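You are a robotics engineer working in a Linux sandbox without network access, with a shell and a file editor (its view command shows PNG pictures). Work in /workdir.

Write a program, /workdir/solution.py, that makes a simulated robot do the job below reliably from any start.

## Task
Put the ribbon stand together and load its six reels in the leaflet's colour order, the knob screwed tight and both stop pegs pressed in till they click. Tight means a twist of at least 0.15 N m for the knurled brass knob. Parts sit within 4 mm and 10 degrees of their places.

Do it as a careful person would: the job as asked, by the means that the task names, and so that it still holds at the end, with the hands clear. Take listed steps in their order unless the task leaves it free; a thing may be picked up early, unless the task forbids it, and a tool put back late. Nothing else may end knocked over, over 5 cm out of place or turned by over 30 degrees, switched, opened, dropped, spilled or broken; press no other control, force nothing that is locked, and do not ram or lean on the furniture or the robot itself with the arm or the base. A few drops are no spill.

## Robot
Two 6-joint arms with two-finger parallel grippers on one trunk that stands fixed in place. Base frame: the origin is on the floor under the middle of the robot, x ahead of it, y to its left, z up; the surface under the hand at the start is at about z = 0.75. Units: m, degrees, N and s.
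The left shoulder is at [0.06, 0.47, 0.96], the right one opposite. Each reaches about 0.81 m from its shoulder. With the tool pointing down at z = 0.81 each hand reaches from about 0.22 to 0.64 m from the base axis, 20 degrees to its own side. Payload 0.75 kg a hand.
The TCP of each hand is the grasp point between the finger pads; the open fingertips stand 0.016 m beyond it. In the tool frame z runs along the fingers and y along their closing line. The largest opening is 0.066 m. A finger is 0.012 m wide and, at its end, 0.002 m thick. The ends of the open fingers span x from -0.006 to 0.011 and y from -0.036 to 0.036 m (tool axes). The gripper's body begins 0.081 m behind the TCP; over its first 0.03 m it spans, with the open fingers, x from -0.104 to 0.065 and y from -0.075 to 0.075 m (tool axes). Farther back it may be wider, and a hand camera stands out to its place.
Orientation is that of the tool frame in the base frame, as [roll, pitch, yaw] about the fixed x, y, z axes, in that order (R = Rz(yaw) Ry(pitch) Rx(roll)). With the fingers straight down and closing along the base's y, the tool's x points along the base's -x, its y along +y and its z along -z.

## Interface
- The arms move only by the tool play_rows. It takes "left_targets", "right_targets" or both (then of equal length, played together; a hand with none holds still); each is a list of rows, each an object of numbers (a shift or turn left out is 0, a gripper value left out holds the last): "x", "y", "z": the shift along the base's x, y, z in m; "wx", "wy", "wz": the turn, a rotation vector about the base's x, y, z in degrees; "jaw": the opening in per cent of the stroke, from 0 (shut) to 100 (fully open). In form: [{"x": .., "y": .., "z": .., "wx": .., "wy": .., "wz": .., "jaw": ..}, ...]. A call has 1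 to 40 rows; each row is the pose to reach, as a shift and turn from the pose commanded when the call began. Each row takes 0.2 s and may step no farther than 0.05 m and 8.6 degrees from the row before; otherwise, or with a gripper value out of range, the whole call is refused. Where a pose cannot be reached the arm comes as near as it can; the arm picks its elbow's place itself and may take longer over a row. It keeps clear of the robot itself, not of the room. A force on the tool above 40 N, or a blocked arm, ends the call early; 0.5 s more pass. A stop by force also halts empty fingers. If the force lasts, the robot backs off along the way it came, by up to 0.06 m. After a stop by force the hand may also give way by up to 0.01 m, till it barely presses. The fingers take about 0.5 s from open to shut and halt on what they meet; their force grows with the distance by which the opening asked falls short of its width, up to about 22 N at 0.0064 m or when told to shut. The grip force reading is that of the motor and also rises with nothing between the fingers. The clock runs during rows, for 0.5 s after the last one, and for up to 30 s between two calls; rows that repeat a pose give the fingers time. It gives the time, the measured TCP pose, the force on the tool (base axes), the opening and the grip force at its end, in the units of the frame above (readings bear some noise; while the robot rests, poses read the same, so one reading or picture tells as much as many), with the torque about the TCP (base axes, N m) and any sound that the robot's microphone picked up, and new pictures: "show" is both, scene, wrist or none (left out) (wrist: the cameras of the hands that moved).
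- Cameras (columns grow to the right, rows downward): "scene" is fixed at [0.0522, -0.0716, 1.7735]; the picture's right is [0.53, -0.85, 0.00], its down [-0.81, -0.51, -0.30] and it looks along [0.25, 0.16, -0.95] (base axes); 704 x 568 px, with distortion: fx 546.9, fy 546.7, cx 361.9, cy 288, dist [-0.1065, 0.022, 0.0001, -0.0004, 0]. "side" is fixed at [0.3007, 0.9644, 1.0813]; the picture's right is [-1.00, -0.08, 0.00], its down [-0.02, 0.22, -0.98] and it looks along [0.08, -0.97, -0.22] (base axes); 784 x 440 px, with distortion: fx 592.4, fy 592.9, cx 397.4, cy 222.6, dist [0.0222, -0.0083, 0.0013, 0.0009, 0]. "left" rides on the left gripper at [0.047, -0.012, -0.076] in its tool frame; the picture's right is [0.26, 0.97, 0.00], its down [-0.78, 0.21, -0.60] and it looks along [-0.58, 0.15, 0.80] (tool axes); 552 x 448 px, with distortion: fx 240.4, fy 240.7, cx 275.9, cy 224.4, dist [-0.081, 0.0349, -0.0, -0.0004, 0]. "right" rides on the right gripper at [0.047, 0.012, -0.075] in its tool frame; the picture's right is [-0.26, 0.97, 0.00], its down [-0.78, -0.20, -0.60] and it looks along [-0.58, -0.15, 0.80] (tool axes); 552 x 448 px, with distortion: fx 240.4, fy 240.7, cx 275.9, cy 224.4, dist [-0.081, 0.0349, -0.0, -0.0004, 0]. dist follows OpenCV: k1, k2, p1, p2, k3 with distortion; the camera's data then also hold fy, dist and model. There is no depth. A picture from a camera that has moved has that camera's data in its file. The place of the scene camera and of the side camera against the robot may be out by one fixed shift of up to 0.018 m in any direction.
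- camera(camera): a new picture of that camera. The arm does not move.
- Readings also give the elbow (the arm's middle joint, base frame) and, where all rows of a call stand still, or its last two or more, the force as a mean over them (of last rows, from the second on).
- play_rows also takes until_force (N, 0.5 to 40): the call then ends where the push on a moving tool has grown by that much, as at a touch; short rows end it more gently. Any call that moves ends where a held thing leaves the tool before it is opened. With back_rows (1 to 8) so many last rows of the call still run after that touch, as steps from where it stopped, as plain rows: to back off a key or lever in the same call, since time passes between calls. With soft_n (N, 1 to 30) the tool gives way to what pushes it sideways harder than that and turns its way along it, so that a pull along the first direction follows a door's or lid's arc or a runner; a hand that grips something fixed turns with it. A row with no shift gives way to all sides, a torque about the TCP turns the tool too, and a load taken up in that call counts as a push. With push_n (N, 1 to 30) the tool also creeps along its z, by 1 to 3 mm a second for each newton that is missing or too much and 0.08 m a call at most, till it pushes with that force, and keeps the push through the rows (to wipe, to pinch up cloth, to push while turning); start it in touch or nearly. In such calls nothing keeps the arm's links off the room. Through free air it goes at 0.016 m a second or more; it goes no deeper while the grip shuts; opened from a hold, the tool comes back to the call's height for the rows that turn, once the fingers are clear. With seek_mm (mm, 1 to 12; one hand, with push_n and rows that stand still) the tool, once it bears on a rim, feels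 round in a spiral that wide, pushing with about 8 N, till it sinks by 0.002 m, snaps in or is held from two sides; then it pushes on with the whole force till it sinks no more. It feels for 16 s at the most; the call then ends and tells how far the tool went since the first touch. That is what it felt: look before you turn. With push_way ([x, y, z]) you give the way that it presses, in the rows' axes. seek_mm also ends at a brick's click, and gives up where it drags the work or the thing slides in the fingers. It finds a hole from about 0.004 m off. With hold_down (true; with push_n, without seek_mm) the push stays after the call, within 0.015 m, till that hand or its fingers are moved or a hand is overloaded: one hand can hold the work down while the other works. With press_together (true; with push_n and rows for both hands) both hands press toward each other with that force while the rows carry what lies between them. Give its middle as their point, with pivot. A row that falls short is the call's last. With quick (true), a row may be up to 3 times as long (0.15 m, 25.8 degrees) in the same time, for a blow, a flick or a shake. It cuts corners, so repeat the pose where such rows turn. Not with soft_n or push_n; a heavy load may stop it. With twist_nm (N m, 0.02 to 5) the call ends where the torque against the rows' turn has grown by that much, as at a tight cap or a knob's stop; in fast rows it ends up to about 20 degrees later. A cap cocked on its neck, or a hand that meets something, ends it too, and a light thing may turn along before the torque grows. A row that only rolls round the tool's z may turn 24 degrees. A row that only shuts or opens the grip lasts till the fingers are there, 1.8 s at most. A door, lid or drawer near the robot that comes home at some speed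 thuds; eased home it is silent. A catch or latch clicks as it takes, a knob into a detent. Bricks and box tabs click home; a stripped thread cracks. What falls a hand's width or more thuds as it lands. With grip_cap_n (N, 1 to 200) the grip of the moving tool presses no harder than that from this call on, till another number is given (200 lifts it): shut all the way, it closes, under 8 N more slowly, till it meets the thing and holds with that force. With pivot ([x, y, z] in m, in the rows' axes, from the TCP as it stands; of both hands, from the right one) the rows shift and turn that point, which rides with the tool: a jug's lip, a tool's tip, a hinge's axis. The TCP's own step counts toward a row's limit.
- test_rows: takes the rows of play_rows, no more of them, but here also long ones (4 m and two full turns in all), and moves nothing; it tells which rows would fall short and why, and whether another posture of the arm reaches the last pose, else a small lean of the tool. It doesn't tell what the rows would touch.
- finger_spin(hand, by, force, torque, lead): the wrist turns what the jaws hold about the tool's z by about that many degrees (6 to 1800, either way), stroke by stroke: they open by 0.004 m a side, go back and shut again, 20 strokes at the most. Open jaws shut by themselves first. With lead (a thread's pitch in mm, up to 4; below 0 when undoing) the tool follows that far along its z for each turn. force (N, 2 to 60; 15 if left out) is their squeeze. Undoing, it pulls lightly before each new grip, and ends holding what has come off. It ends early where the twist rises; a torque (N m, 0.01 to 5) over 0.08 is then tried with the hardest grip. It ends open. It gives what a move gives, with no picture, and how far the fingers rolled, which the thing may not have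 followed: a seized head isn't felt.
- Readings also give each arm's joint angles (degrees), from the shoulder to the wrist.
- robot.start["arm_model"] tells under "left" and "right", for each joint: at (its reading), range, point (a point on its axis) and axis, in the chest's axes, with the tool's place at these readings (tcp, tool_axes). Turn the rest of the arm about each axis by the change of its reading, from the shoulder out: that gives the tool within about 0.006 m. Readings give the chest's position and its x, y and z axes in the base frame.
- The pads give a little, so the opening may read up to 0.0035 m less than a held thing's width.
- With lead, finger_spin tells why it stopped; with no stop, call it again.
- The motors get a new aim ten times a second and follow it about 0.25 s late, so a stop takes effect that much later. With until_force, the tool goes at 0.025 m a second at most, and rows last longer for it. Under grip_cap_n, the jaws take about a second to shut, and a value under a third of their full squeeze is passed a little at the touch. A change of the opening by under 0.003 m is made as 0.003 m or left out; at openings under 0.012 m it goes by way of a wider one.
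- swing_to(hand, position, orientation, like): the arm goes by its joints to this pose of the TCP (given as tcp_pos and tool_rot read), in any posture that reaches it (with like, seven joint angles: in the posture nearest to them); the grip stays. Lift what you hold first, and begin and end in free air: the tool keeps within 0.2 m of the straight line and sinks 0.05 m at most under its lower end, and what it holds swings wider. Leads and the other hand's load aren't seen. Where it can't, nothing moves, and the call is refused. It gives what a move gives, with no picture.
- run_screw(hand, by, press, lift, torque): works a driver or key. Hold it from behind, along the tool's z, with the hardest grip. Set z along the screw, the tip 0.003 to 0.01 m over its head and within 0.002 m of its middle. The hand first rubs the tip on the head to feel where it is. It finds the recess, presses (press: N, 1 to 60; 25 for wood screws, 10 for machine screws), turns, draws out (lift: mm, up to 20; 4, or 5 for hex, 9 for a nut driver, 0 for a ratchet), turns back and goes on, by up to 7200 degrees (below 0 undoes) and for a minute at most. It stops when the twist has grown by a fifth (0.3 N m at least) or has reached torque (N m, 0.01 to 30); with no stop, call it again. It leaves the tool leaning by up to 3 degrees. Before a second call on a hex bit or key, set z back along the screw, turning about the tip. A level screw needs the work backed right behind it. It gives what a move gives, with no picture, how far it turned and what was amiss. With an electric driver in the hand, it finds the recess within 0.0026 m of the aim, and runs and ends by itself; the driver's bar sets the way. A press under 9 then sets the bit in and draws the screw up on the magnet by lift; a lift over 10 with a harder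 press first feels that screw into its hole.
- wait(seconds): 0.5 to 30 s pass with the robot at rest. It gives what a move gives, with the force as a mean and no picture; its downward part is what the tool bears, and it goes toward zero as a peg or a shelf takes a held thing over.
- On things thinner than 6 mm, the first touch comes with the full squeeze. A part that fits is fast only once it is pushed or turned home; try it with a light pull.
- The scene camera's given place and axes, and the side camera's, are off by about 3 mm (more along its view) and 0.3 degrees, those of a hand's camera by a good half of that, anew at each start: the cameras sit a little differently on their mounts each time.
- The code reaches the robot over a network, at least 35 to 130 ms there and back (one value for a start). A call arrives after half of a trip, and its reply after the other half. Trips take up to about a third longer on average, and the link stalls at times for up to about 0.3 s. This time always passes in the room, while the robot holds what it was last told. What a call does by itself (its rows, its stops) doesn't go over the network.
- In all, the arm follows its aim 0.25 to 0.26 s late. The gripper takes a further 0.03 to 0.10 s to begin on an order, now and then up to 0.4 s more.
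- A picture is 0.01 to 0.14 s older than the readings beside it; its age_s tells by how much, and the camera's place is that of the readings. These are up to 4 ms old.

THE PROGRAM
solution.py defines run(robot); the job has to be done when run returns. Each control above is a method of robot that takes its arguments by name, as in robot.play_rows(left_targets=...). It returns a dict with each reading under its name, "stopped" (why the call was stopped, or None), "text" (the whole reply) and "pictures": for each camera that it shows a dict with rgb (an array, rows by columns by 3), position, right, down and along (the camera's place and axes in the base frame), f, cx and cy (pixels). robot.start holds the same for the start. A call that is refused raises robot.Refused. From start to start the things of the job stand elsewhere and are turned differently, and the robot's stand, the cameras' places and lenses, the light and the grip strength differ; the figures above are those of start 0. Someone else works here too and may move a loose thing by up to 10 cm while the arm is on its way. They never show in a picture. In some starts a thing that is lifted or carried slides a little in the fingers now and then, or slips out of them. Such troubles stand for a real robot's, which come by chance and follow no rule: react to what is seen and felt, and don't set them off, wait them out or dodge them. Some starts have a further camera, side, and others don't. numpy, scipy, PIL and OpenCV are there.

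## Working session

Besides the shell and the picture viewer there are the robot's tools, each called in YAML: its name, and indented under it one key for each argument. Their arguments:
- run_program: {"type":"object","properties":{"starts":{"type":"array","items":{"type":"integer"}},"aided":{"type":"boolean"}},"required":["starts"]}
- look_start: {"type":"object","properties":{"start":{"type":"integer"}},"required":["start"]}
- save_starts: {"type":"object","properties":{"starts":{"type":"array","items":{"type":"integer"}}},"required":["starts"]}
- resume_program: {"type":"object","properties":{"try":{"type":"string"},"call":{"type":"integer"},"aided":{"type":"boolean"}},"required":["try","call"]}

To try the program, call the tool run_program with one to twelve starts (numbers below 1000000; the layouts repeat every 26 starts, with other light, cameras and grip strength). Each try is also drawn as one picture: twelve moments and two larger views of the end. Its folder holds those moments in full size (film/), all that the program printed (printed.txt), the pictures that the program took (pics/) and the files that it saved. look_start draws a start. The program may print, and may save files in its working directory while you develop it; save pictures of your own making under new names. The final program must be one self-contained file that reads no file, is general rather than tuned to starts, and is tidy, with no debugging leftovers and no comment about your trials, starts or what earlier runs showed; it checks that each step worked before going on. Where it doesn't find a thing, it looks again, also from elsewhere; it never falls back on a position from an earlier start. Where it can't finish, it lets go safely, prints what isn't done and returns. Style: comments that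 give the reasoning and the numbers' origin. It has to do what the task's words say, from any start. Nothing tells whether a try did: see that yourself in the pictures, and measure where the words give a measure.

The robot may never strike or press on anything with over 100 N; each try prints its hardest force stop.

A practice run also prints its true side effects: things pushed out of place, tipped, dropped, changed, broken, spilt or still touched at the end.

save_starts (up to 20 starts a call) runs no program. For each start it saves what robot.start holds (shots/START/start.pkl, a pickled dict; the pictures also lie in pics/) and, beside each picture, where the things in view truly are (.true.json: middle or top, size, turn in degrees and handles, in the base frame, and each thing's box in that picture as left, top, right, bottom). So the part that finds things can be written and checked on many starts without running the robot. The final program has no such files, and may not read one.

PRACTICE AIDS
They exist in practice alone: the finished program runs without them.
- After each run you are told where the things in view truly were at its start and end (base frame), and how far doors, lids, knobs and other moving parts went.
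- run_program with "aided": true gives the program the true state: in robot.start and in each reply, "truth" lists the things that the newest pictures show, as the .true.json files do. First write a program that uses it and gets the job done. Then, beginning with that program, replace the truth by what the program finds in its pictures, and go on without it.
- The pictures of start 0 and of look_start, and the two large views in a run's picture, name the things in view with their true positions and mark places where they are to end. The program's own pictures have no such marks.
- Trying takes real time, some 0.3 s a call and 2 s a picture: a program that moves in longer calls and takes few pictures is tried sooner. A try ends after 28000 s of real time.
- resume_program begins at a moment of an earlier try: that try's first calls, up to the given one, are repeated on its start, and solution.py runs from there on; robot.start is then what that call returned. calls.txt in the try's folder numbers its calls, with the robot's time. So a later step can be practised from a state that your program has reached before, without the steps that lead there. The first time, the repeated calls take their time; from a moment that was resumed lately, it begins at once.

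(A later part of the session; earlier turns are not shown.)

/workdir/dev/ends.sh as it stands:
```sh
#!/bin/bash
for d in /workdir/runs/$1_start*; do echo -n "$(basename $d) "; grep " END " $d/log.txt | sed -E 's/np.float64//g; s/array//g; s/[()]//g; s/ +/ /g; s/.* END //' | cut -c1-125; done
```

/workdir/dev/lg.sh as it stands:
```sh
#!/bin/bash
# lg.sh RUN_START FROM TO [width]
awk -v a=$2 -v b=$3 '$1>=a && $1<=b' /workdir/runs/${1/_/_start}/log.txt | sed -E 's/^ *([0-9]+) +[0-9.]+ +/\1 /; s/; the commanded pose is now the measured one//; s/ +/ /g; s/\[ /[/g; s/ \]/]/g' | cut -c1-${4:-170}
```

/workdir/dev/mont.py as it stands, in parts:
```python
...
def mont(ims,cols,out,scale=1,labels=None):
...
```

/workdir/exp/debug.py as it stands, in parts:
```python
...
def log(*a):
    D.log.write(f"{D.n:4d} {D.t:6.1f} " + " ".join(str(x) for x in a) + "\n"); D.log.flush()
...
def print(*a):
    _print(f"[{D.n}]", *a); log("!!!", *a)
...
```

run_program:
  starts: [333,208,209,213,215,218,226,233,249,251]
  aided: true

```text
start 333: the program ran to its end; ended at 1212 s after 785 calls; force stops 0; side effects: none; picture: runs/069_start333/film.png
truly, at the start (base frame, m): ribbon stand base middle [0.485, 0.083, 0.82], turned -89.0 degrees; cross bar middle [0.297, 0.144, 0.758], turned -97.0 degrees; purple ribbon reel middle [0.594, 0.386, 0.762], turned 56.0 degrees; blue ribbon reel middle [0.369, 0.455, 0.762], turned 12.0 degrees; green ribbon reel middle [0.31, -0.082, 0.762], turned -126.0 degrees; yellow ribbon reel middle [0.415, 0.361, 0.762], turned 62.0 degrees; pink ribbon reel middle [0.468, -0.088, 0.762], turned 110.0 degrees; red ribbon reel middle [0.59, -0.13, 0.762], turned -162.0 degrees; knurled brass knob middle [0.39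, 0.222, 0.758], turned -116.0 degrees; stop peg middle [0.487, 0.31, 0.756], turned -160.0 degrees; stop peg middle [0.622, 0.176, 0.756], turned -27.0 degrees; peg block middle [0.4, 0.075, 0.758], turned -90.0 degrees; spacer strip middle [0.42, -0.3, 0.754], turned -88.0 degrees; spacer strip middle [0.42, -0.353, 0.754], turned -91.0 degrees; purple album page middle [0.595, -0.29, 0.77], turned -89.0 degrees; spacer strip middle [0.42, -0.406, 0.754], turned -89.0 degrees
truly, at the end (base frame, m): ribbon stand base middle [0.485, -0.001, 0.82], turned -91.0 degrees; cross bar middle [0.485, -0.001, 0.873], turned -91.0 degrees; purple ribbon reel middle [0.486, 0.079, 0.872], turned 179.0 degrees; blue ribbon reel middle [0.486, 0.052, 0.872], turned 179.0 degrees; green ribbon reel middle [0.485, 0.027, 0.872], turned -1.0 degrees; yellow ribbon reel middle [0.484, -0.029, 0.872], turned 179.0 degrees; pink ribbon reel middle [0.484, -0.054, 0.872], turned -1.0 degrees; red ribbon reel middle [0.483, -0.082, 0.872], turned -131.0 degrees; knurled brass knob middle [0.485, -0.001, 0.889], turned -19.0 degrees; stop peg middle [0.487, 0.103, 0.881], turned 98.0 degrees; stop peg middle [0.483, -0.105, 0.881], turned -127.0 degrees; album back board middle [0.42, -0.6, 0.788], turned -90.0 degrees; teal t-shirt middle [0.462, 0.602, 0.772], its own corners (two of the hem, then the upper outer ends) [[0.411, 0.595, 0.755], [0.43, 0.604, 0.752], [0.5, 0.545, 0.751], [0.378, 0.68, 0.751]], the middle of its top edge [0.51, 0.647, 0.752], 23% lying open; spacer strip middle [0.42, -0.459, 0.754], turned -92.0 degrees; spacer strip middle [0.42, -0.406, 0.754], turned -89.0 degrees; blue album page middle [0.595, -0.6, 0.77], turned -88.0 degrees
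[255] TEST lays stop peg at [ 11.1 104.9]
[669] second stop peg: the stand hems in the stop peg
[670] loaded slide 11 6
[772] slide red reel 2.7 [-79.4 -53.1 -28.1  27.6  53.   78.3]
[784] Done: the stand is together, loaded and pegged.
calls 784 t 1211 cpu 124

start 208: the program ran to its end; ended at 1182 s after 785 calls; force stops 0; side effects: none; picture: runs/069_start208/film.png
truly, at the start (base frame, m): ribbon stand base middle [0.495, 0.116, 0.82], turned 77.0 degrees; cross bar middle [0.269, 0.06, 0.758], turned -83.0 degrees; purple ribbon reel middle [0.266, 0.238, 0.762], turned 24.0 degrees; blue ribbon reel middle [0.328, 0.352, 0.762], turned -144.0 degrees; green ribbon reel middle [0.439, -0.048, 0.762], turned 98.0 degrees; yellow ribbon reel middle [0.426, 0.286, 0.762], turned 48.0 degrees; pink ribbon reel middle [0.285, -0.155, 0.762], turned -135.0 degrees; red ribbon reel middle [0.614, -0.18, 0.762], turned -173.0 degrees; knurled brass knob middle [0.338, -0.075, 0.758], turned 79.0 degrees; stop peg middle [0.378, 0.145, 0.756], turned -35.0 degrees; stop peg middle [0.427, -0.214, 0.756], turned 11.0 degrees; peg block middle [0.35, 0.025, 0.758], turned -90.0 degrees; spacer strip middle [0.37, -0.35, 0.754], turned -88.0 degrees; ribbon stand leaflet middle [0.707, 0.097, 0.883], turned -91.0 degrees; spacer strip middle [0.37, -0.403, 0.754], turned -91.0 degrees; purple album page middle [0.545, -0.34, 0.77], turned -89.0 degrees
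truly, at the end (base frame, m): ribbon stand base middle [0.467, 0.132, 0.82], turned 89.0 degrees; cross bar middle [0.467, 0.133, 0.873], turned -92.0 degrees; purple ribbon reel middle [0.464, 0.052, 0.871], turned 178.0 degrees; blue ribbon reel middle [0.465, 0.078, 0.871], turned -2.0 degrees; green ribbon reel middle [0.466, 0.104, 0.871], turned 92.0 degrees; yellow ribbon reel middle [0.468, 0.16, 0.872], turned 178.0 degrees; pink ribbon reel middle [0.469, 0.187, 0.872], turned -2.0 degrees; red ribbon reel middle [0.47, 0.213, 0.872], turned 178.0 degrees; knurled brass knob middle [0.467, 0.132, 0.889], turned 78.0 degrees; stop peg middle [0.47, 0.236, 0.881], turned 85.0 degrees; stop peg middle [0.464, 0.029, 0.881], turned -87.0 degrees; teal t-shirt middle [0.413, 0.552, 0.772], its own corners (two of the hem, then the upper outer ends) [[0.361, 0.545, 0.755], [0.38, 0.553, 0.752], [0.45, 0.495, 0.751], [0.328, 0.63, 0.751]], the middle of its top edge [0.46, 0.596, 0.752], 23% lying open; album back board middle [0.37, -0.65, 0.788], turned -90.0 degrees; spacer strip middle [0.37, -0.509, 0.754], turned -92.0 degrees; spacer strip middle [0.37, -0.456, 0.754], turned -89.0 degrees; spacer strip middle [0.37, -0.403, 0.754], turned -91.0 degrees
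[784] Done: the stand is together, loaded and pegged.
calls 784 t 1181 cpu 120

start 209: the program ran to its end; ended at 1329 s after 852 calls; force stops 0; side effects: none; picture: runs/069_start209/film.png
truly, at the start (base frame, m): ribbon stand base middle [0.582, -0.017, 0.82], turned -179.0 degrees; cross bar middle [0.365, 0.001, 0.758], turned -96.0 degrees; purple ribbon reel middle [0.516, 0.188, 0.762], turned -119.0 degrees; blue ribbon reel middle [0.457, 0.092, 0.762], turned 121.0 degrees; green ribbon reel middle [0.436, -0.115, 0.762], turned 6.0 degrees; yellow ribbon reel middle [0.661, 0.303, 0.762], turned 151.0 degrees; pink ribbon reel middle [0.496, -0.229, 0.762], turned -49.0 degrees; red ribbon reel middle [0.643, -0.157, 0.762], turned 50.0 degrees; knurled brass knob middle [0.53, -0.11, 0.758], turned -127.0 degrees; stop peg middle [0.559, -0.178, 0.756], turned -102.0 degrees; stop peg middle [0.552, 0.086, 0.756], turned -34.0 degrees; peg block middle [0.45, -0.025, 0.758], turned -90.0 degrees; spacer strip middle [0.47, -0.4, 0.754], turned -88.0 degrees
truly, at the end (base frame, m): ribbon stand base middle [0.469, 0.143, 0.82], turned -91.0 degrees; cross bar middle [0.469, 0.143, 0.873], turned -92.0 degrees; purple ribbon reel middle [0.471, 0.224, 0.872], turned -1.0 degrees; blue ribbon reel middle [0.47, 0.199, 0.872], turned 179.0 degrees; green ribbon reel middle [0.469, 0.171, 0.872], turned -64.0 degrees; yellow ribbon reel middle [0.468, 0.115, 0.871], turned 178.0 degrees; pink ribbon reel middle [0.467, 0.088, 0.871], turned 178.0 degrees; red ribbon reel middle [0.466, 0.064, 0.871], turned -2.0 degrees; knurled brass knob middle [0.469, 0.143, 0.889], turned -124.0 degrees; stop peg middle [0.466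, 0.039, 0.881], turned -87.0 degrees; stop peg middle [0.471, 0.247, 0.881], turned 95.0 degrees; spacer strip middle [0.47, -0.559, 0.754], turned -92.0 degrees; teal t-shirt middle [0.513, 0.502, 0.772], its own corners (two of the hem, then the upper outer ends) [[0.461, 0.495, 0.755], [0.48, 0.503, 0.752], [0.55, 0.445, 0.751], [0.428, 0.58, 0.751]], the middle of its top edge [0.56, 0.546, 0.752], 23% lying open; spacer strip middle [0.47, -0.506, 0.754], turned -89.0 degrees; album back board middle [0.47, -0.7, 0.788], turned -90.0 degrees; spacer strip middle [0.47, -0.453, 0.754], turned -91.0 degrees
[839] slide blue reel -2.9 [-80.6 -51.6 -27.7  28.2  54.9  79.6]
[851] Done: the stand is together, loaded and pegged.
calls 851 t 1328 cpu 179

start 213: the program ran to its end; ended at 1220 s after 767 calls; force stops 0; side effects: none; picture: runs/069_start213/film.png
truly, at the start (base frame, m): ribbon stand base middle [0.423, 0.076, 0.82], turned -82.0 degrees; cross bar middle [0.23, 0.006, 0.758], turned 79.0 degrees; purple ribbon reel middle [0.218, 0.31, 0.762], turned 2.0 degrees; blue ribbon reel middle [0.421, 0.296, 0.762], turned 177.0 degrees; green ribbon reel middle [0.259, -0.181, 0.762], turned -71.0 degrees; yellow ribbon reel middle [0.53, 0.336, 0.762], turned -85.0 degrees; pink ribbon reel middle [0.402, -0.125, 0.762], turned -93.0 degrees; red ribbon reel middle [0.492, -0.098, 0.762], turned -2.0 degrees; knurled brass knob middle [0.3, 0.222, 0.758], turned 114.0 degrees; stop peg middle [0.428, 0.384, 0.756], turned -58.0 degrees; stop peg middle [0.3, -0.064, 0.756], turned -143.0 degrees; peg block middle [0.3, 0.025, 0.758], turned -90.0 degrees; ribbon stand leaflet middle [0.652, 0.024, 0.883], turned -91.0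 degrees; spacer strip middle [0.32, -0.35, 0.754], turned -88.0 degrees; purple album page middle [0.495, -0.34, 0.77], turned -89.0 degrees; spacer strip middle [0.32, -0.403, 0.754], turned -91.0 degrees
truly, at the end (base frame, m): ribbon stand base middle [0.398, 0.079, 0.82], turned -71.0 degrees; cross bar middle [0.398, 0.078, 0.873], turned 109.0 degrees; purple ribbon reel middle [0.372, 0.154, 0.871], turned 24.0 degrees; blue ribbon reel middle [0.381, 0.129, 0.871], turned 19.0 degrees; green ribbon reel middle [0.389, 0.104, 0.872], turned -161.0 degrees; yellow ribbon reel middle [0.407, 0.052, 0.872], turned 19.0 degrees; pink ribbon reel middle [0.415, 0.028, 0.872], turned -161.0 degrees; red ribbon reel middle [0.423, 0.004, 0.872], turned -161.0 degrees; knurled brass knob middle [0.398, 0.079, 0.889], turned 122.0 degrees; stop peg middle [0.431, -0.02, 0.881], turned -75.0 degrees; stop peg middle [0.365, 0.177, 0.881], turned 109.0 degrees; teal t-shirt middle [0.362, 0.552, 0.772], its own corners (two of the hem, then the upper outer ends) [[0.311, 0.545, 0.755], [0.33, 0.554, 0.752], [0.4, 0.495, 0.751], [0.278, 0.63, 0.751]], the middle of its top edge [0.41, 0.597, 0.752], 23% lying open; album back board middle [0.32, -0.65, 0.788], turned -90.0 degrees; spacer strip middle [0.32, -0.509, 0.754], turned -92.0 degrees; spacer strip middle [0.32, -0.456, 0.754], turned -89.0 degrees; blue album page middle [0.495, -0.65, 0.77], turned -88.0 degrees
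[249] TEST lays stop peg at [-38.8  79.6]
[668] second stop peg: the stand hems in the stop peg
[669] loaded slide 3 6
[766] Done: the stand is together, loaded and pegged.
calls 766 t 1219 cpu 108

start 215: the program ran to its end; ended at 1238 s after 765 calls; force stops 0; side effects: none; picture: runs/069_start215/film.png
truly, at the start (base frame, m): ribbon stand base middle [0.474, 0.039, 0.82], turned -70.0 degrees; cross bar middle [0.299, 0.047, 0.758], turned 95.0 degrees; purple ribbon reel middle [0.416, 0.213, 0.762], turned -171.0 degrees; blue ribbon reel middle [0.497, 0.212, 0.762], turned -17.0 degrees; green ribbon reel middle [0.327, -0.241, 0.762], turned -96.0 degrees; yellow ribbon reel middle [0.281, 0.287, 0.762], turned -21.0 degrees; pink ribbon reel middle [0.504, -0.165, 0.762], turned 94.0 degrees; red ribbon reel middle [0.518, -0.262, 0.762], turned 40.0 degrees; knurled brass knob middle [0.405, -0.197, 0.758], turned 39.0 degrees; stop peg middle [0.261, -0.155, 0.756], turned -142.0 degrees; stop peg middle [0.242, 0.023, 0.756], turned 30.0 degrees; peg block middle [0.35, -0.075, 0.758], turned -90.0 degrees; spacer strip middle [0.37, -0.45, 0.754], turned -88.0 degrees; ribbon stand leaflet middle [0.681, -0.079, 0.883], turned -87.0 degrees; purple album page middle [0.545, -0.44, 0.77], turned -89.0 degrees; spacer strip middle [0.37, -0.503, 0.754], turned -91.0 degrees
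truly, at the end (base frame, m): ribbon stand base middle [0.411, 0.049, 0.82], turned -77.0 degrees; cross bar middle [0.411, 0.049, 0.873], turned 103.0 degrees; purple ribbon reel middle [0.393, 0.127, 0.872], turned 13.0 degrees; blue ribbon reel middle [0.399, 0.102, 0.872], turned -167.0 degrees; green ribbon reel middle [0.405, 0.076, 0.872], turned 14.0 degrees; yellow ribbon reel middle [0.418, 0.021, 0.872], turned -100.0 degrees; pink ribbon reel middle [0.423, -0.004, 0.872], turned 13.0 degrees; red ribbon reel middle [0.429, -0.029, 0.872], turned 13.0 degrees; knurled brass knob middle [0.411, 0.049, 0.889], turned 157.0 degrees; stop peg middle [0.435, -0.052, 0.881], turned -68.0 degrees; stop peg middle [0.388, 0.15, 0.881], turned 95.0 degrees; spacer strip middle [0.37, -0.556, 0.754], turned -89.0 degrees; spacer strip middle [0.37, -0.609, 0.754], turned -92.0 degrees; spacer strip middle [0.37, -0.503, 0.754], turned -91.0 degrees; teal t-shirt middle [0.412, 0.452, 0.772], its own corners (two of the hem, then the upper outer ends) [[0.361, 0.445, 0.755], [0.38, 0.453, 0.752], [0.45, 0.395, 0.751], [0.328, 0.53, 0.751]], the middle of its top edge [0.46, 0.496, 0.752], 23% lying open; spacer strip middle [0.37, -0.45, 0.754], turned -88.0 degrees
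[428] blue reel: the blue reel is not where it was
[764] Done: the stand is together, loaded and pegged.
calls 764 t 1236 cpu 133

start 218: the program ran to its end; ended at 1148 s after 745 calls; force stops 0; side effects: none; picture: runs/069_start218/film.png
truly, at the start (base frame, m): ribbon stand base middle [0.528, 0.184, 0.82], turned 87.0 degrees; cross bar middle [0.337, 0.23, 0.758], turned 101.0 degrees; purple ribbon reel middle [0.322, -0.028, 0.762], turned 37.0 degrees; blue ribbon reel middle [0.38, 0.398, 0.762], turned 94.0 degrees; green ribbon reel middle [0.425, -0.126, 0.762], turned 7.0 degrees; yellow ribbon reel middle [0.571, 0.37, 0.762], turned 21.0 degrees; pink ribbon reel middle [0.451, -0.027, 0.762], turned -98.0 degrees; red ribbon reel middle [0.581, -0.087, 0.762], turned -28.0 degrees; knurled brass knob middle [0.53, 0.036, 0.758], turned 27.0 degrees; stop peg middle [0.34, -0.109, 0.756], turned 165.0 degrees; stop peg middle [0.609, -0.181, 0.756], turned 7.0 degrees; peg block middle [0.4, 0.075, 0.758], turned -90.0 degrees; spacer strip middle [0.42, -0.3, 0.754], turned -88.0 degrees; spacer strip middle [0.42, -0.353, 0.754], turned -91.0 degrees; ribbon stand leaflet middle [0.744, 0.109, 0.883], turned -92.0 degrees
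truly, at the end (base frame, m): ribbon stand base middle [0.487, 0.172, 0.82], turned 87.0 degrees; cross bar middle [0.487, 0.172, 0.873], turned 87.0 degrees; purple ribbon reel middle [0.483, 0.093, 0.872], turned -3.0 degrees; blue ribbon reel middle [0.484, 0.118, 0.872], turned 177.0 degrees; green ribbon reel middle [0.485, 0.144, 0.872], turned 177.0 degrees; yellow ribbon reel middle [0.488, 0.199, 0.872], turned 177.0 degrees; pink ribbon reel middle [0.489, 0.226, 0.871], turned -3.0 degrees; red ribbon reel middle [0.49, 0.253, 0.872], turned 177.0 degrees; knurled brass knob middle [0.487, 0.172, 0.889], turned 40.0 degrees; stop peg middle [0.482, 0.069, 0.881], turned -98.0 degrees; stop peg middle [0.491, 0.276, 0.881], turned 96.0 degrees; teal t-shirt middle [0.462, 0.602, 0.772], its own corners (two of the hem, then the upper outer ends) [[0.411, 0.595, 0.755], [0.43, 0.604, 0.752], [0.5, 0.545, 0.751], [0.378, 0.68, 0.751]], the middle of its top edge [0.51, 0.647, 0.752], 23% lying open; album back board middle [0.42, -0.6, 0.788], turned -90.0 degrees; spacer strip middle [0.42, -0.459, 0.754], turned -92.0 degrees; spacer strip middle [0.42, -0.406, 0.754], turned -89.0 degrees; blue album page middle [0.595, -0.6, 0.77], turned -88.0 degrees
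[744] Done: the stand is together, loaded and pegged.
calls 744 t 1147 cpu 112

start 226: the program ran to its end; ended at 1288 s after 824 calls; force stops 0; side effects: none; picture: runs/069_start226/film.png
truly, at the start (base frame, m): ribbon stand base middle [0.534, -0.028, 0.82], turned -4.0 degrees; cross bar middle [0.3, -0.049, 0.758], turned 75.0 degrees; purple ribbon reel middle [0.392, 0.131, 0.762], turned 119.0 degrees; blue ribbon reel middle [0.563, 0.086, 0.762], turned 151.0 degrees; green ribbon reel middle [0.313, -0.269, 0.762], turned -33.0 degrees; yellow ribbon reel middle [0.576, 0.198, 0.762], turned 129.0 degrees; pink ribbon reel middle [0.417, -0.245, 0.762], turned 174.0 degrees; red ribbon reel middle [0.604, -0.301, 0.762], turned -124.0 degrees; knurled brass knob middle [0.384, -0.029, 0.758], turned -20.0 degrees; stop peg middle [0.371, -0.37, 0.756], turned 20.0 degrees; stop peg middle [0.481, -0.117, 0.756], turned -176.0 degrees; peg block middle [0.4, -0.125, 0.758], turned -90.0 degrees; spacer strip middle [0.42, -0.5, 0.754], turned -88.0 degrees; purple album page middle [0.595, -0.49, 0.77], turned -89.0 degrees; spacer strip middle [0.42, -0.553, 0.754], turned -91.0 degrees; spacer strip middle [0.42, -0.606, 0.754], turned -89.0 degrees
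truly, at the end (base frame, m): ribbon stand base middle [0.451, 0.135, 0.82], turned -97.0 degrees; cross bar middle [0.451, 0.135, 0.873], turned 82.0 degrees; purple ribbon reel middle [0.462, 0.214, 0.872], turned 172.0 degrees; blue ribbon reel middle [0.458, 0.187, 0.871], turned -8.0 degrees; green ribbon reel middle [0.455, 0.163, 0.871], turned 172.0 degrees; yellow ribbon reel middle [0.448, 0.107, 0.872], turned -8.0 degrees; pink ribbon reel middle [0.444, 0.081, 0.872], turned -8.0 degrees; red ribbon reel middle [0.441, 0.054, 0.872], turned -8.0 degrees; knurled brass knob middle [0.451, 0.135, 0.889], turned -34.0 degrees; stop peg middle [0.438, 0.031, 0.881], turned -104.0 degrees; stop peg middle [0.465, 0.238, 0.882], turned 82.0 degrees; spacer strip middle [0.42, -0.553, 0.754], turned -91.0 degrees; spacer strip middle [0.42, -0.606, 0.754], turned -89.0 degrees; spacer strip middle [0.42, -0.5, 0.754], turned -88.0 degrees; spacer strip middle [0.42, -0.659, 0.754], turned -92.0 degrees; teal t-shirt middle [0.462, 0.402, 0.772], its own corners (two of the hem, then the upper outer ends) [[0.411, 0.395, 0.755], [0.43, 0.403, 0.752], [0.5, 0.345, 0.751], [0.378, 0.48, 0.751]], the middle of its top edge [0.51, 0.446, 0.752], 23% lying open
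[823] Done: the stand is together, loaded and pegged.
calls 823 t 1287 cpu 168

start 233: the program ran to its end; ended at 1126 s after 743 calls; force stops 0; side effects: none; picture: runs/069_start233/film.png
truly, at the start (base frame, m): ribbon stand base middle [0.506, 0.004, 0.82], turned 70.0 degrees; cross bar middle [0.237, 0.151, 0.758], turned -84.0 degrees; purple ribbon reel middle [0.32, 0.328, 0.762], turned -117.0 degrees; blue ribbon reel middle [0.36, 0.164, 0.762], turned 174.0 degrees; green ribbon reel middle [0.257, -0.042, 0.762], turned -143.0 degrees; yellow ribbon reel middle [0.498, 0.261, 0.762], turned 86.0 degrees; pink ribbon reel middle [0.372, -0.083, 0.762], turned -93.0 degrees; red ribbon reel middle [0.448, -0.157, 0.762], turned -92.0 degrees; knurled brass knob middle [0.398, 0.243, 0.758], turned 89.0 degrees; stop peg middle [0.547, -0.192, 0.756], turned -49.0 degrees; stop peg middle [0.343, -0.151, 0.756], turned 136.0 degrees; peg block middle [0.35, 0.025, 0.758], turned -90.0 degrees; spacer strip middle [0.37, -0.35, 0.754], turned -88.0 degrees; spacer strip middle [0.37, -0.403, 0.754], turned -91.0 degrees; purple album page middle [0.545, -0.34, 0.77], turned -89.0 degrees; spacer strip middle [0.37, -0.456, 0.754], turned -89.0 degrees
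truly, at the end (base frame, m): ribbon stand base middle [0.454, 0.094, 0.82], turned 78.0 degrees; cross bar middle [0.453, 0.094, 0.873], turned 78.0 degrees; purple ribbon reel middle [0.436, 0.015, 0.872], turned -12.0 degrees; blue ribbon reel middle [0.442, 0.04, 0.872], turned -12.0 degrees; green ribbon reel middle [0.447, 0.066, 0.872], turned -12.0 degrees; yellow ribbon reel middle [0.459, 0.121, 0.871], turned 168.0 degrees; pink ribbon reel middle [0.465, 0.146, 0.871], turned -12.0 degrees; red ribbon reel middle [0.47, 0.173, 0.871], turned 168.0 degrees; knurled brass knob middle [0.454, 0.094, 0.889], turned -101.0 degrees; stop peg middle [0.475, 0.195, 0.881], turned 49.0 degrees; stop peg middle [0.431, -0.008, 0.881], turned -93.0 degrees; teal t-shirt middle [0.412, 0.552, 0.772], its own corners (two of the hem, then the upper outer ends) [[0.361, 0.545, 0.755], [0.38, 0.554, 0.752], [0.45, 0.495, 0.751], [0.328, 0.63, 0.751]], the middle of its top edge [0.46, 0.597, 0.752], 23% lying open; album back board middle [0.37, -0.65, 0.788], turned -90.0 degrees; spacer strip middle [0.37, -0.509, 0.754], turned -92.0 degrees; spacer strip middle [0.37, -0.456, 0.754], turned -89.0 degrees; spacer strip middle [0.37, -0.403, 0.754], turned -91.0 degrees
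[335] yellow reel: the yellow reel is not where it was
[742] Done: the stand is together, loaded and pegged.
calls 742 t 1126 cpu 113

start 249: the program ran to its end; ended at 1380 s after 912 calls; force stops 0; side effects: none; picture: runs/069_start249/film.png
truly, at the start (base frame, m): ribbon stand base middle [0.448, -0.02, 0.82], turned -98.0 degrees; cross bar middle [0.277, -0.025, 0.758], turned -102.0 degrees; purple ribbon reel middle [0.482, 0.296, 0.762], turned -141.0 degrees; blue ribbon reel middle [0.321, 0.267, 0.762], turned -92.0 degrees; green ribbon reel middle [0.352, -0.223, 0.762], turned -11.0 degrees; yellow ribbon reel middle [0.448, 0.204, 0.762], turned -129.0 degrees; pink ribbon reel middle [0.27, -0.213, 0.762], turned 167.0 degrees; red ribbon reel middle [0.517, -0.236, 0.762], turned -119.0 degrees; knurled brass knob middle [0.452, 0.121, 0.758], turned -161.0 degrees; stop peg middle [0.38, 0.132, 0.756], turned 66.0 degrees; stop peg middle [0.476, -0.159, 0.756], turned 162.0 degrees; peg block middle [0.35, -0.075, 0.758], turned -90.0 degrees; spacer strip middle [0.37, -0.45, 0.754], turned -88.0 degrees; teal t-shirt middle [0.412, 0.452, 0.772], its own corners (two of the hem, then the upper outer ends) [[0.361, 0.445, 0.755], [0.38, 0.453, 0.752], [0.45, 0.395, 0.751], [0.328, 0.53, 0.751]], the middle of its top edge [0.46, 0.496, 0.752], 23% lying open; spacer strip middle [0.37, -0.503, 0.754], turned -91.0 degrees; purple album page middle [0.545, -0.44, 0.77], turned -89.0 degrees
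truly, at the end (base frame, m): ribbon stand base middle [0.456, 0.11, 0.82], turned -95.0 degrees; cross bar middle [0.456, 0.11, 0.873], turned -95.0 degrees; purple ribbon reel middle [0.463, 0.19, 0.872], turned 174.0 degrees; blue ribbon reel middle [0.461, 0.163, 0.872], turned -5.0 degrees; green ribbon reel middle [0.459, 0.139, 0.872], turned 175.0 degrees; yellow ribbon reel middle [0.454, 0.085, 0.872], turned -5.0 degrees; pink ribbon reel middle [0.451, 0.056, 0.872], turned -5.0 degrees; red ribbon reel middle [0.449, 0.029, 0.872], turned -5.0 degrees; knurled brass knob middle [0.456, 0.11, 0.889], turned 141.0 degrees; stop peg middle [0.465, 0.214, 0.881], turned 76.0 degrees; stop peg middle [0.447, 0.007, 0.881], turned -96.0 degrees; spacer strip middle [0.37, -0.556, 0.754], turned -89.0 degrees; spacer strip middle [0.37, -0.609, 0.754], turned -92.0 degrees; spacer strip middle [0.37, -0.503, 0.754], turned -91.0 degrees; teal t-shirt middle [0.412, 0.452, 0.772], its own corners (two of the hem, then the upper outer ends) [[0.361, 0.445, 0.755], [0.38, 0.453, 0.752], [0.45, 0.395, 0.751], [0.328, 0.53, 0.751]], the middle of its top edge [0.46, 0.496, 0.752], 23% lying open; spacer strip middle [0.37, -0.45, 0.754], turned -88.0 degrees
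[332] TEST lays stop peg at [-51.2 106.8]
[525] blue reel: the stand is not where it was
[547] blue reel: the stand is not where it was
[659] purple reel: the purple reel does not go onto the bar
[791] second stop peg: the stand hems in the stop peg
[792] loaded slide 15 6
[873] slide red reel 7.5 [-77.3 -53.3 -29.3  24.9  49.2  73.5]
[887] slide pink reel 5.1 [-77.2 -53.2 -29.1  25.1  49.4  81.9]
[899] slide purple reel -4.3 [-76.7 -52.8 -28.7  25.4  55.1  82. ]
[911] Done: the stand is together, loaded and pegged.
calls 911 t 1380 cpu 154

start 251: the program ran to its end; ended at 1210 s after 796 calls; force stops 0; side effects: none; picture: runs/069_start251/film.png
truly, at the start (base frame, m): ribbon stand base middle [0.516, -0.002, 0.82], turned -99.0 degrees; cross bar middle [0.41, 0.002, 0.758], turned 89.0 degrees; purple ribbon reel middle [0.359, 0.269, 0.762], turned 13.0 degrees; blue ribbon reel middle [0.4, 0.17, 0.762], turned 17.0 degrees; green ribbon reel middle [0.364, -0.175, 0.762], turned 81.0 degrees; yellow ribbon reel middle [0.443, 0.308, 0.762], turned -90.0 degrees; pink ribbon reel middle [0.284, -0.057, 0.762], turned -178.0 degrees; red ribbon reel middle [0.542, -0.173, 0.762], turned 126.0 degrees; knurled brass knob middle [0.458, 0.241, 0.758], turned -162.0 degrees; stop peg middle [0.533, 0.261, 0.756], turned -72.0 degrees; stop peg middle [0.525, 0.141, 0.756], turned 119.0 degrees; peg block middle [0.35, 0.025, 0.758], turned -90.0 degrees; spacer strip middle [0.37, -0.35, 0.754], turned -88.0 degrees; spacer strip middle [0.37, -0.403, 0.754], turned -91.0 degrees; purple album page middle [0.545, -0.34, 0.77], turned -89.0 degrees; ribbon stand leaflet middle [0.699, 0.08, 0.883], turned -90.0 degrees
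truly, at the end (base frame, m): ribbon stand base middle [0.431, -0.1, 0.82], turned -106.0 degrees; cross bar middle [0.431, -0.1, 0.873], turned -107.0 degrees; purple ribbon reel middle [0.454, -0.024, 0.872], turned 163.0 degrees; blue ribbon reel middle [0.447, -0.048, 0.872], turned 164.0 degrees; green ribbon reel middle [0.44, -0.071, 0.872], turned -17.0 degrees; yellow ribbon reel middle [0.424, -0.125, 0.872], turned -17.0 degrees; pink ribbon reel middle [0.416, -0.15, 0.872], turned -17.0 degrees; red ribbon reel middle [0.408, -0.176, 0.872], turned -17.0 degrees; knurled brass knob middle [0.431, -0.1, 0.889], turned 107.0 degrees; stop peg middle [0.401, -0.199, 0.881], turned -77.0 degrees; stop peg middle [0.461, 0.0, 0.881], turned 67.0 degrees; teal t-shirt middle [0.412, 0.552, 0.772], its own corners (two of the hem, then the upper outer ends) [[0.361, 0.545, 0.755], [0.38, 0.554, 0.752], [0.45, 0.495, 0.751], [0.328, 0.63, 0.751]], the middle of its top edge [0.46, 0.597, 0.752], 23% lying open; album back board middle [0.37, -0.65, 0.788], turned -90.0 degrees; spacer strip middle [0.37, -0.509, 0.754], turned -92.0 degrees; spacer strip middle [0.37, -0.456, 0.754], turned -89.0 degrees; spacer strip middle [0.37, -0.403, 0.754], turned -91.0 degrees
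[577] purple reel: the stand is not where it was
[795] Done: the stand is together, loaded and pegged.
calls 795 t 1209 cpu 138
```

```bash
cd /workdir; dev/ends.sh 069; dev/lg.sh 069_249 500 552 140 | grep -v "jaw\|settle" | head -50
```

```text
069_start208 [-81.1, -55.0, -29.0, 27.0, 54.0, 80.1] [[103. , 0.6, 8. ], [-104. , -0.6, 8. ]] [ 0. 0. 139.] y-11 t0 [ 1. 0. 123.] y179 t0
069_start209 [-81.0, -56.0, -28.0, 28.0, 55.0, 79.1] [[104. , 0.6, 8. ], [-104. , -1.6, 8. ]] [ 0. -0. 139.] y-33 t0 [ 0. -0. 123.] y-1 t0
069_start213 [-80.3, -53.8, -27.5, 27.5, 52.8, 78.1] [[103.4, -0.7, 8. ], [-104.4, 1. , 8. ]] [ 0. 0. 139.] y-167 t0 [ 0.9 -0.3 123. ] y-1
069_start215 [-80.0, -54.3, -27.7, 28.9, 54.3, 80.0] [[103.8, 0.7, 8. ], [-103.6, 0.3, 8. ]] [ 0. 0. 139.] y-126 t0 [ 0. 0. 123.] y-180 t0
069_start218 [-79.1, -54.1, -28.1, 27.0, 54.0, 81.0] [[-103.1, -0.4, 8. ], [104.1, 1.4, 8. ]] [ 0. 0. 139.] y-47 t0 [ 0. 0. 123.] y0 t0
069_start226 [-79.8, -52.5, -28.3, 28.1, 54.4, 81.6] [[104.8, 1.6, 8. ], [-103.9, -0.5, 9. ]] [ 0. 0. 139.] y63 t0 [ 0. 0. 123.] y179 t0
069_start233 [-80.8, -55.1, -28.6, 27.7, 53.4, 80.8] [[103.4, -0.5, 8. ], [-104.3, 0.3, 8. ]] [ 0. 0. 139.] y-179 t0 [ -0.2 1. 123. ] y0 t
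069_start249 [-80.3, -53.2, -29.2, 25.1, 54.2, 81.3] [[-104.4, -0.1, 8. ], [103.4, 0. , 8. ]] [ 0. -0. 139.] y-124 t0 [ 0. -0. 123.] y0 t0
069_start251 [-79.4, -54.4, -30.4, 26.0, 52.2, 79.4] [[103.4, 0.3, 8. ], [-104.4, -0.5, 8. ]] [ 0. 0. 139.] y-147 t0 [ 0. 0. 123.] y-1 t0
069_start333 [-80.0, -53.0, -28.0, 28.0, 53.0, 81.0] [[-104. , 0.2, 8. ], [104. , -0.2, 8. ]] [ -0. 0. 139.] y72 t0 [ -0. 0. 123.] y0 t0
502 fit watch blue reel pic 502 share 0.91 n 152 off [-0.4 0.3 0.] [-0.5 -0.1 0.]
508 fit measure_hold blue reel pic 508 share 0.87 n 125 off [-0.1 0.1 1.4] [-0.9 -0.3 0.]
508 held blue reel 0.0512 [-0.6 0.1 -2.3] [0.8 0.5 -0.4]
510 travel left 2 miss [0.7 1. -2.5] q [25.6 45.7 76.9 69.7 66.6 63.2]
511 fit measure_hold blue reel pic 511 share 0.87 n 124 off [0. -0. 0.] [-0. 0. 0.]
511 fit watch stand pic 511 share 0.87 n 230 off [3.4 1.4 0.9] [0.2 -0.3 0.6]
511 fit watch stand pic 511 share 0.86 n 226 off [0.4 1. -0.2] [0.3 -0.2 -0.1]
511 sight blue reel [-159.3 -0.2 119.2] z[-57.3 0.9 0.1] x[-0.1 -0.2 -57.3] TRUE [-159.1 1.6 119.] y88 t90
513 fit measure_hold blue reel pic 513 share 0.87 n 124 off [0. 0. 0.] [0. -0. 0.]
513 fit watch stand pic 513 share 0.89 n 206 off [0.6 0.1 -0.2] [-0.1 -0.1 0.2]
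513 fit watch stand pic 513 share 0.89 n 206 off [0.1 -0.1 -0.] [-0. -0.1 -0.1]
513 sight blue reel [-134.7 -0.1 123.3] z[-57.3 0.4 0.5] x[-0.5 -0.2 -57.3] TRUE [-135.3 1.3 122.] y89 t89
523 felt False [-119.3 -0.5 -5.9] F [-11.8 6.6 2.2] 
525 fit measure_hold blue reel pic 525 share 0.89 n 121 off [0. 0. 0.] [-0.2 0. 0.]
525 fit watch stand pic 525 share 0.20 n 57 off [2.7 -0.8 0.9] [0. 0. 0.7]
525 fit watch stand pic 525 share 0.20 n 57 off [-0.6 0.2 0.5] [0. 0.4 0.4]
525 !!! blue reel: the stand is not where it was
527 === STEP blue reel cpu 121
529 travel left 2 miss [-0.5 -0.6 0.4] q [-20.1 -15.1 100. 0.2 85.1 0.]
530 find stand True [429.3 -89.9 749.2] 0 pic 530
530 fit measure_reels stand pic 530 share 0.96 n 250 off [0.1 0.2 0.6] [-0.5 -0. -0.]
530 survey []
532 travel left 2 miss [-1.3 0.5 -0.8] q [26.5 47.6 73.1 69. 67. 64.9]
533 fit measure_hold blue reel pic 533 share 0.87 n 125 off [0. 0.1 -0.1] [0. -0. -0.]
533 fit watch stand pic 533 share 0.87 n 231 off [0.8 2. 3.5] [0.2 -0.3 0.4]
533 fit watch stand pic 533 share 0.86 n 228 off [0.4 1. -0.2] [0.3 -0.2 -0.1]
533 sight blue reel [-158.4 0.1 118.1] z[-57.3 0.5 0.1] x[-0.1 0.1 -57.3] TRUE [-158. -0.6 118.] y90 t90
535 fit measure_hold blue reel pic 535 share 0.88 n 126 off [0. 0. 0.] [-0. 0. -0.]
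535 fit watch stand pic 535 share 0.88 n 210 off [0.5 -0. -0.6] [-0.1 -0.1 0.3]
535 fit watch stand pic 535 share 0.88 n 210 off [0.1 -0.1 -0.1] [-0. -0.1 -0.1]
535 sight blue reel [-134.1 1.2 123.2] z[-57.3 0.4 0.4] x[-0.4 0.1 -57.3] TRUE [-134.2 0. 122.] y89 t89
545 felt False [-119.2 0.6 -5.9] F [-11.2 7.7 2.7] 
547 fit measure_hold blue reel pic 547 share 0.90 n 121 off [0. -0. -0.] [-0.1 0. 0.]
547 fit watch stand pic 547 share 0.34 n 93 off [2.9 -2.2 1.2] [0.1 -0. -0.8]
547 fit watch stand pic 547 share 0.62 n 169 off [1.6 0.2 -1.7] [1.3 -1. -1.1]
547 !!! blue reel: the stand is not where it was
549 === STEP blue reel cpu 124
551 travel left 2 miss [-0.2 -0.7 0.8] q [-19.9 -15. 99.8 -0. 85.3 0.]
552 fit measure_reels stand pic 552 share 0.94 n 230 off [-0.7 -3. -3.3] [-0.5 0.1 -0.3]
552 survey []
```

```bash
cd /workdir; dev/lg.sh 069_251 560 584 140 | grep -v "jaw\|settle" | head -24; echo; dev/lg.sh 069_249 640 660 150 | head -30
```

```text
560 travel left 2 miss [-0.5 0. -2.2] q [25.8 47.9 72.2 71.3 69.7 68.4]
561 fit measure_hold purple reel pic 561 share 0.55 n 82 off [-0.8 -3.2 -3.1] [-0.2 0.1 -1.6]
561 fit watch stand pic 561 share 0.84 n 217 off [0. 4. 1.8] [0. -0.1 0.6]
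561 fit watch stand pic 561 share 0.86 n 222 off [0.6 0.9 -0.8] [0.5 -0.4 -0.1]
561 sight purple reel [-153.1 4.3 116.1] z[-57.2 3.4 -0.1] x[0.1 -0.2 -57.3] TRUE [-153.8 4.9 119.] y-90 t88
563 fit measure_hold purple reel pic 563 share 0.89 n 131 off [0. 1. 3.7] [2.1 -0.6 1.5]
563 fit watch stand pic 563 share 0.86 n 161 off [0.5 0.3 -0.3] [-0.1 -0. 0.2]
563 fit watch stand pic 563 share 0.90 n 169 off [-0.7 -1.5 1.] [-0.7 0.4 0.1]
563 sight purple reel [-133.6 2.7 127.4] z[-57.3 -0.2 2.4] x[-2.4 0. -57.3] TRUE [-133.9 3.7 126.] y-87 t87
575 felt False [-119.7 0.3 -5.4] F [-9.5 6.4 2.7] 
577 fit measure_hold purple reel pic 577 share 0.90 n 127 off [0. 0. 0.1] [-0.1 0. 0.]
577 fit watch stand pic 577 share 0.32 n 74 off [2.9 -0.6 1.4] [-0.1 0. 0.6]
577 fit watch stand pic 577 share 0.35 n 80 off [-0.3 -0.1 0.8] [-0.4 0.3 -0.]
577 !!! purple reel: the stand is not where it was
579 === STEP purple reel cpu 122
581 travel left 2 miss [-1.2 1. -0.2] q [-20.3 -15.1 100.1 0.1 85.1 -0.]
582 find stand True [432.1 -102. 749.6] 0 pic 582
582 fit measure_reels stand pic 582 share 0.93 n 224 off [0. 0.2 0.3] [-0.5 -0. 0.]
582 survey []
584 travel left 2 miss [-1.6 0.6 -1.5] q [25.8 49.9 69.6 72.5 71. 68.1]

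641 fit measure_hold purple reel pic 641 share 0.87 n 126 off [0. 0. 0.] [0. -0. 0.]
641 fit watch stand pic 641 share 0.82 n 170 off [0.7 0.6 -0.3] [-0.1 -0.1 0.1]
641 fit watch stand pic 641 share 0.86 n 177 off [-0.5 -1.2 1.1] [-0.7 0.2 -0.2]
641 sight purple reel [-133. 0.8 123.6] z[-57.3 0.2 0.] x[-0. 0.2 -57.3] TRUE [-133.5 -0.3 122.] y-89 t90
651 settle False 10 [-0.4 0.4 -0.3] 0.2 q [29.5 51.8 64.2 68.2 68.1 69.7]
657 felt False [-119.8 -0.3 -5.6] F [-12. 8.6 3.] 
659 fit measure_hold purple reel pic 659 share 0.91 n 121 off [0. 0. 0.] [-1.7 0.5 -0.4]
659 fit watch stand pic 659 share 0.77 n 174 off [0.8 -3.8 -0.1] [-0.3 -0.2 -0.9]
659 fit watch stand pic 659 share 0.78 n 177 off [0.2 -0.1 0.3] [-0.2 -0.1 -0.1]
659 sight purple reel [-98.9 1.1 123.9] z[-57.2 -1.4 -2.2] x[2.2 -0.6 -57.3] TRUE [-97.4 0.3 122.] y-108 t92
659 !!! purple reel: the purple reel does not go onto the bar
```

```bash
cd /workdir; cat dev/pics.py | head -30; sed -n 235,320p src/e_arm.py; sed -n 516,526p runs/069_start249/calls.txt; ls runs/069_start249/pics | sed -n 1,3p; ls runs/069_start249/pics | grep -E "^5(2[0-9]|4[0-9])"
```

```text
import sys,glob,cv2; sys.path.insert(0,'/workdir/dev'); from mont import mont
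# pics.py zoom cols box run no,no
z=float(sys.argv[1]); box=None if sys.argv[3]=='-' else eval(sys.argv[3]); run=glob.glob('/workdir/runs/'+sys.argv[4].replace('_','_start'))[0]; ims=[];t=[]
for n in sys.argv[5].split(','):
    im=cv2.imread(glob.glob(f'{run}/pics/{int(n):03d}_*.png')[0]); ims.append(im if box is None else im[box[1]:box[3],box[0]:box[2]]); t.append(n)
mont(ims,int(sys.argv[2]),'/workdir/v/a.png',z,t)
    def jacobian(self, q, tip):
        """How far tool point `tip` goes (m) and the tool turns (degrees) for a degree of each joint."""
        now, probes = self.tool(q), [self.tool(q + 0.01 * d) for d in np.eye(6)]
        return np.array([np.concatenate([apply(P, tip) - apply(now, tip), rotvec(P[:3, :3] @ now[:3, :3].T)])
                         for P in probes]).T / 0.01

    def stroke(self, T, tip, way):
        """A joint step that takes tool point `tip` 4 mm along `way` and turns every joint by a sure amount.

        A joint that hardly turns may rest anywhere in its dead band, so the tool may tilt
        by a degree about the tip to give each joint something to do.
        """
        J = self.jacobian(self.posture(T, 0.0), tip)
        turns = np.random.default_rng(0).normal(0, 1, (400, 3))
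        turns /= np.linalg.norm(turns, axis=1)[:, None]
        steps = np.linalg.solve(J, np.column_stack([np.tile(0.004 * way, (400, 1)), turns]).T).T
        return steps[np.argmax((np.abs(steps[:, :5]) / (0.15, 0.25, 0.3, 0.45, 0.35)).min(1))]

    def settle(self, T, tip=GRIP, way=-UP, within=0.0005, along=0.0015, tries=5):
        """Bring tool point `tip` to its place at pose T, to `within` across `way` and `along` along it.

        The arm backs off 5 mm and comes in along `way`. Friction then holds every joint back
        by the same amount each time (to 0.25 mm at the hand), so each miss corrects the next run.
        """
        if self.posture(T, 1.0) is None:
            raise Trouble(f"the {self.hand} arm can't reach its goal")
        step = self.stroke(T, tip, way)
        if gap(self.tool(), T)[0] > 0.008 or gap(self.tool(), T)[1] > 4.0:
            self.glide(shifted(T, -0.005 * way), rest=0)
        bias, short = self.bias.copy(), np.inf
        for attempt in range(tries):
            q = self.posture(T, 0.0)
            low, high = self.band(q)
            self.swing(q - 1.3 * step + np.where(step > 0, low, high))
            self.swing(q + np.where(step > 0, high, low))
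            self.bias[(step > 0).astype(int), np.arange(6)] += (0.9 if attempt == 0 else 0.6) * (q - self.q)
            self.bias = np.clip(self.bias, -1.5, 1.5)
            miss = apply(T, tip) - apply(self.tool(), tip)
            if norm(np.cross(miss, way)) < within and abs(miss @ way) < along:
                return True
            # A hand that stays as short when it is sent farther has met something, and would only lean on it.
            if miss @ way > max(along, short - 0.0005):
                self.bias = bias
                self.relax()
                break
            short = miss @ way
        return False

    def feel(self, T, tip, depth, way=-UP):
        """Settle at T and go on in the same stroke by 2 mm steps; tells whether `tip` met something within `depth`."""
        self.settle(T, tip, way, within=0.0003)
        step, marks = self.stroke(T, tip, way) / 2, [apply(self.pose, tip) @ way]
        while marks[-1] < apply(T, tip) @ way + depth:
            self.swing(self.aim + step)
            marks.append(apply(self.pose, tip) @ way)
            # A joint may stick for one step in free air, but not for two; these press with about 3 N.
            if len(marks) > 2 and marks[-1] - marks[-3] < 0.0014:
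                return True
        return False

    def press(self, tip, force, q=None):
        """Bear straight down on what tool point `tip` touches, in this posture or in `q`; gives how far the tip went.

        Sent straight down, the springy arm would push sideways with 0.7 of its force and slide off.
        So each joint is wound up by its own share of the force, and by half of its friction.
        """
        q = self.q if q is None else q
        before, torques = apply(self.pose, tip), -force * np.degrees(self.jacobian(q, tip)[2])
        low, high = self.band(q)
        self.swing(q + np.degrees(torques / STIFFNESS) + (low + high) / 2 + np.tanh(torques) * (high - low) / 4)
        return apply(self.pose, tip) - before

    def set_jaw(self, width, rows=3, **options):
        return self.play([self.aim] * rows, jaw=width, **options)

    def roll(self, angle, step, **options):
        """Turn the last joint alone by `angle`, `step` degrees a row; a stop ends it."""
        count = math.ceil(abs(angle) / step)
        commands = [self.aim + vec(0, 0, 0, 0, 0, angle * (k + 1) / count) for k in range(count)]
        for first in range(0, count, int(170 / step)):
            reply = self.play(commands[first:first + int(170 / step)], **options)
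            if reply["stopped"]:
                break
        return reply

    def withdraw(self):
516 821.5 s swing_to
517 822.3 s swing_to
518 823.1 s swing_to
519 823.8 s swing_to
520 824.6 s swing_to
521 825.4 s swing_to
522 826.2 s swing_to
523 826.9 s swing_to
524 829.7 s play_rows
525 829.7 s camera
526 830.7 s swing_to
000_left.json
000_left.png
000_right.json
520_right.json
520_right.png
525_right.json
525_right.png
527_right.json
527_right.png
529_right.json
529_right.png
542_left.json
542_left.png
548_left.json
548_left.png
```

```bash
cd /workdir; python3 - <<'E'
import sys,cv2; sys.path.insert(0,'dev'); from mont import mont
ims=[cv2.imread(f'runs/069_start249/ov/{n:04d}.png') for n in (513,525,547,659)]
import glob
good=[l.split()[0] for l in open('runs/069_start249/log.txt') if 'sight blue' in l]; print(good)
ims+= [cv2.imread(f'runs/069_start249/ov/{int(good[-1]):04d}.png'), cv2.imread('runs/069_start251/ov/0577.png')]
mont(ims,3,'v/a.png',0.8,['513','525','547','659','good','251/577'])
E
dev/lg.sh 069_249 553 575 140 | grep "sight\|felt\|watch"
```

```text
['511', '513', '533', '535', '555', '557', '568']
555 fit watch stand pic 555 share 0.89 n 237 off [0.3 -2.2 -3.] [0.1 -0.2 0.2]
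555 fit watch stand pic 555 share 0.87 n 232 off [0.4 1.1 -0.3] [0.4 -0.2 -0.1]
555 sight blue reel [-162.8 -0.3 124.2] z[-57.3 0.5 0.4] x[-0.4 0.1 -57.3] TRUE [-162.3 0.6 124.] y89 t89
557 fit watch stand pic 557 share 0.87 n 203 off [0.2 0.4 -0.4] [-0. -0.1 0.1]
557 fit watch stand pic 557 share 0.87 n 203 off [0.2 -0. -0.1] [0. -0.1 -0.1]
557 sight blue reel [-134.1 0.3 124.2] z[-57.3 0. 0.4] x[-0.4 0.1 -57.3] TRUE [-134.1 0.8 123.] y89 t89
566 felt False [-118. 0.3 -5.3] F [-13. 9. 2.6] 
568 fit watch stand pic 568 share 0.79 n 229 off [0.9 -1.5 0.2] [-0.3 -0.1 -0.7]
568 fit watch stand pic 568 share 0.80 n 229 off [0.2 -0.3 0.1] [-0.1 -0.1 -0.1]
568 sight blue reel [-91.9 -0.4 123.6] z[-57.3 -0.6 0.2] x[-0.2 0.4 -57.3] TRUE [-92. -1.5 122.] y90 t90
573 fit watch stand pic 573 share 0.91 n 153 off [0.4 -1.5 -0.1] [-0.1 -0.1 0.4]
573 fit watch stand pic 573 share 0.90 n 152 off [0.2 -0.2 0.] [-0.1 -0.2 -0.2]
575 fit watch stand pic 575 share 0.72 n 155 off [0.6 1.2 0.6] [-0.1 -0.1 -0.]
575 fit watch stand pic 575 share 0.71 n 153 off [0.2 -0. 0.1] [-0. -0.2 -0.1]
```

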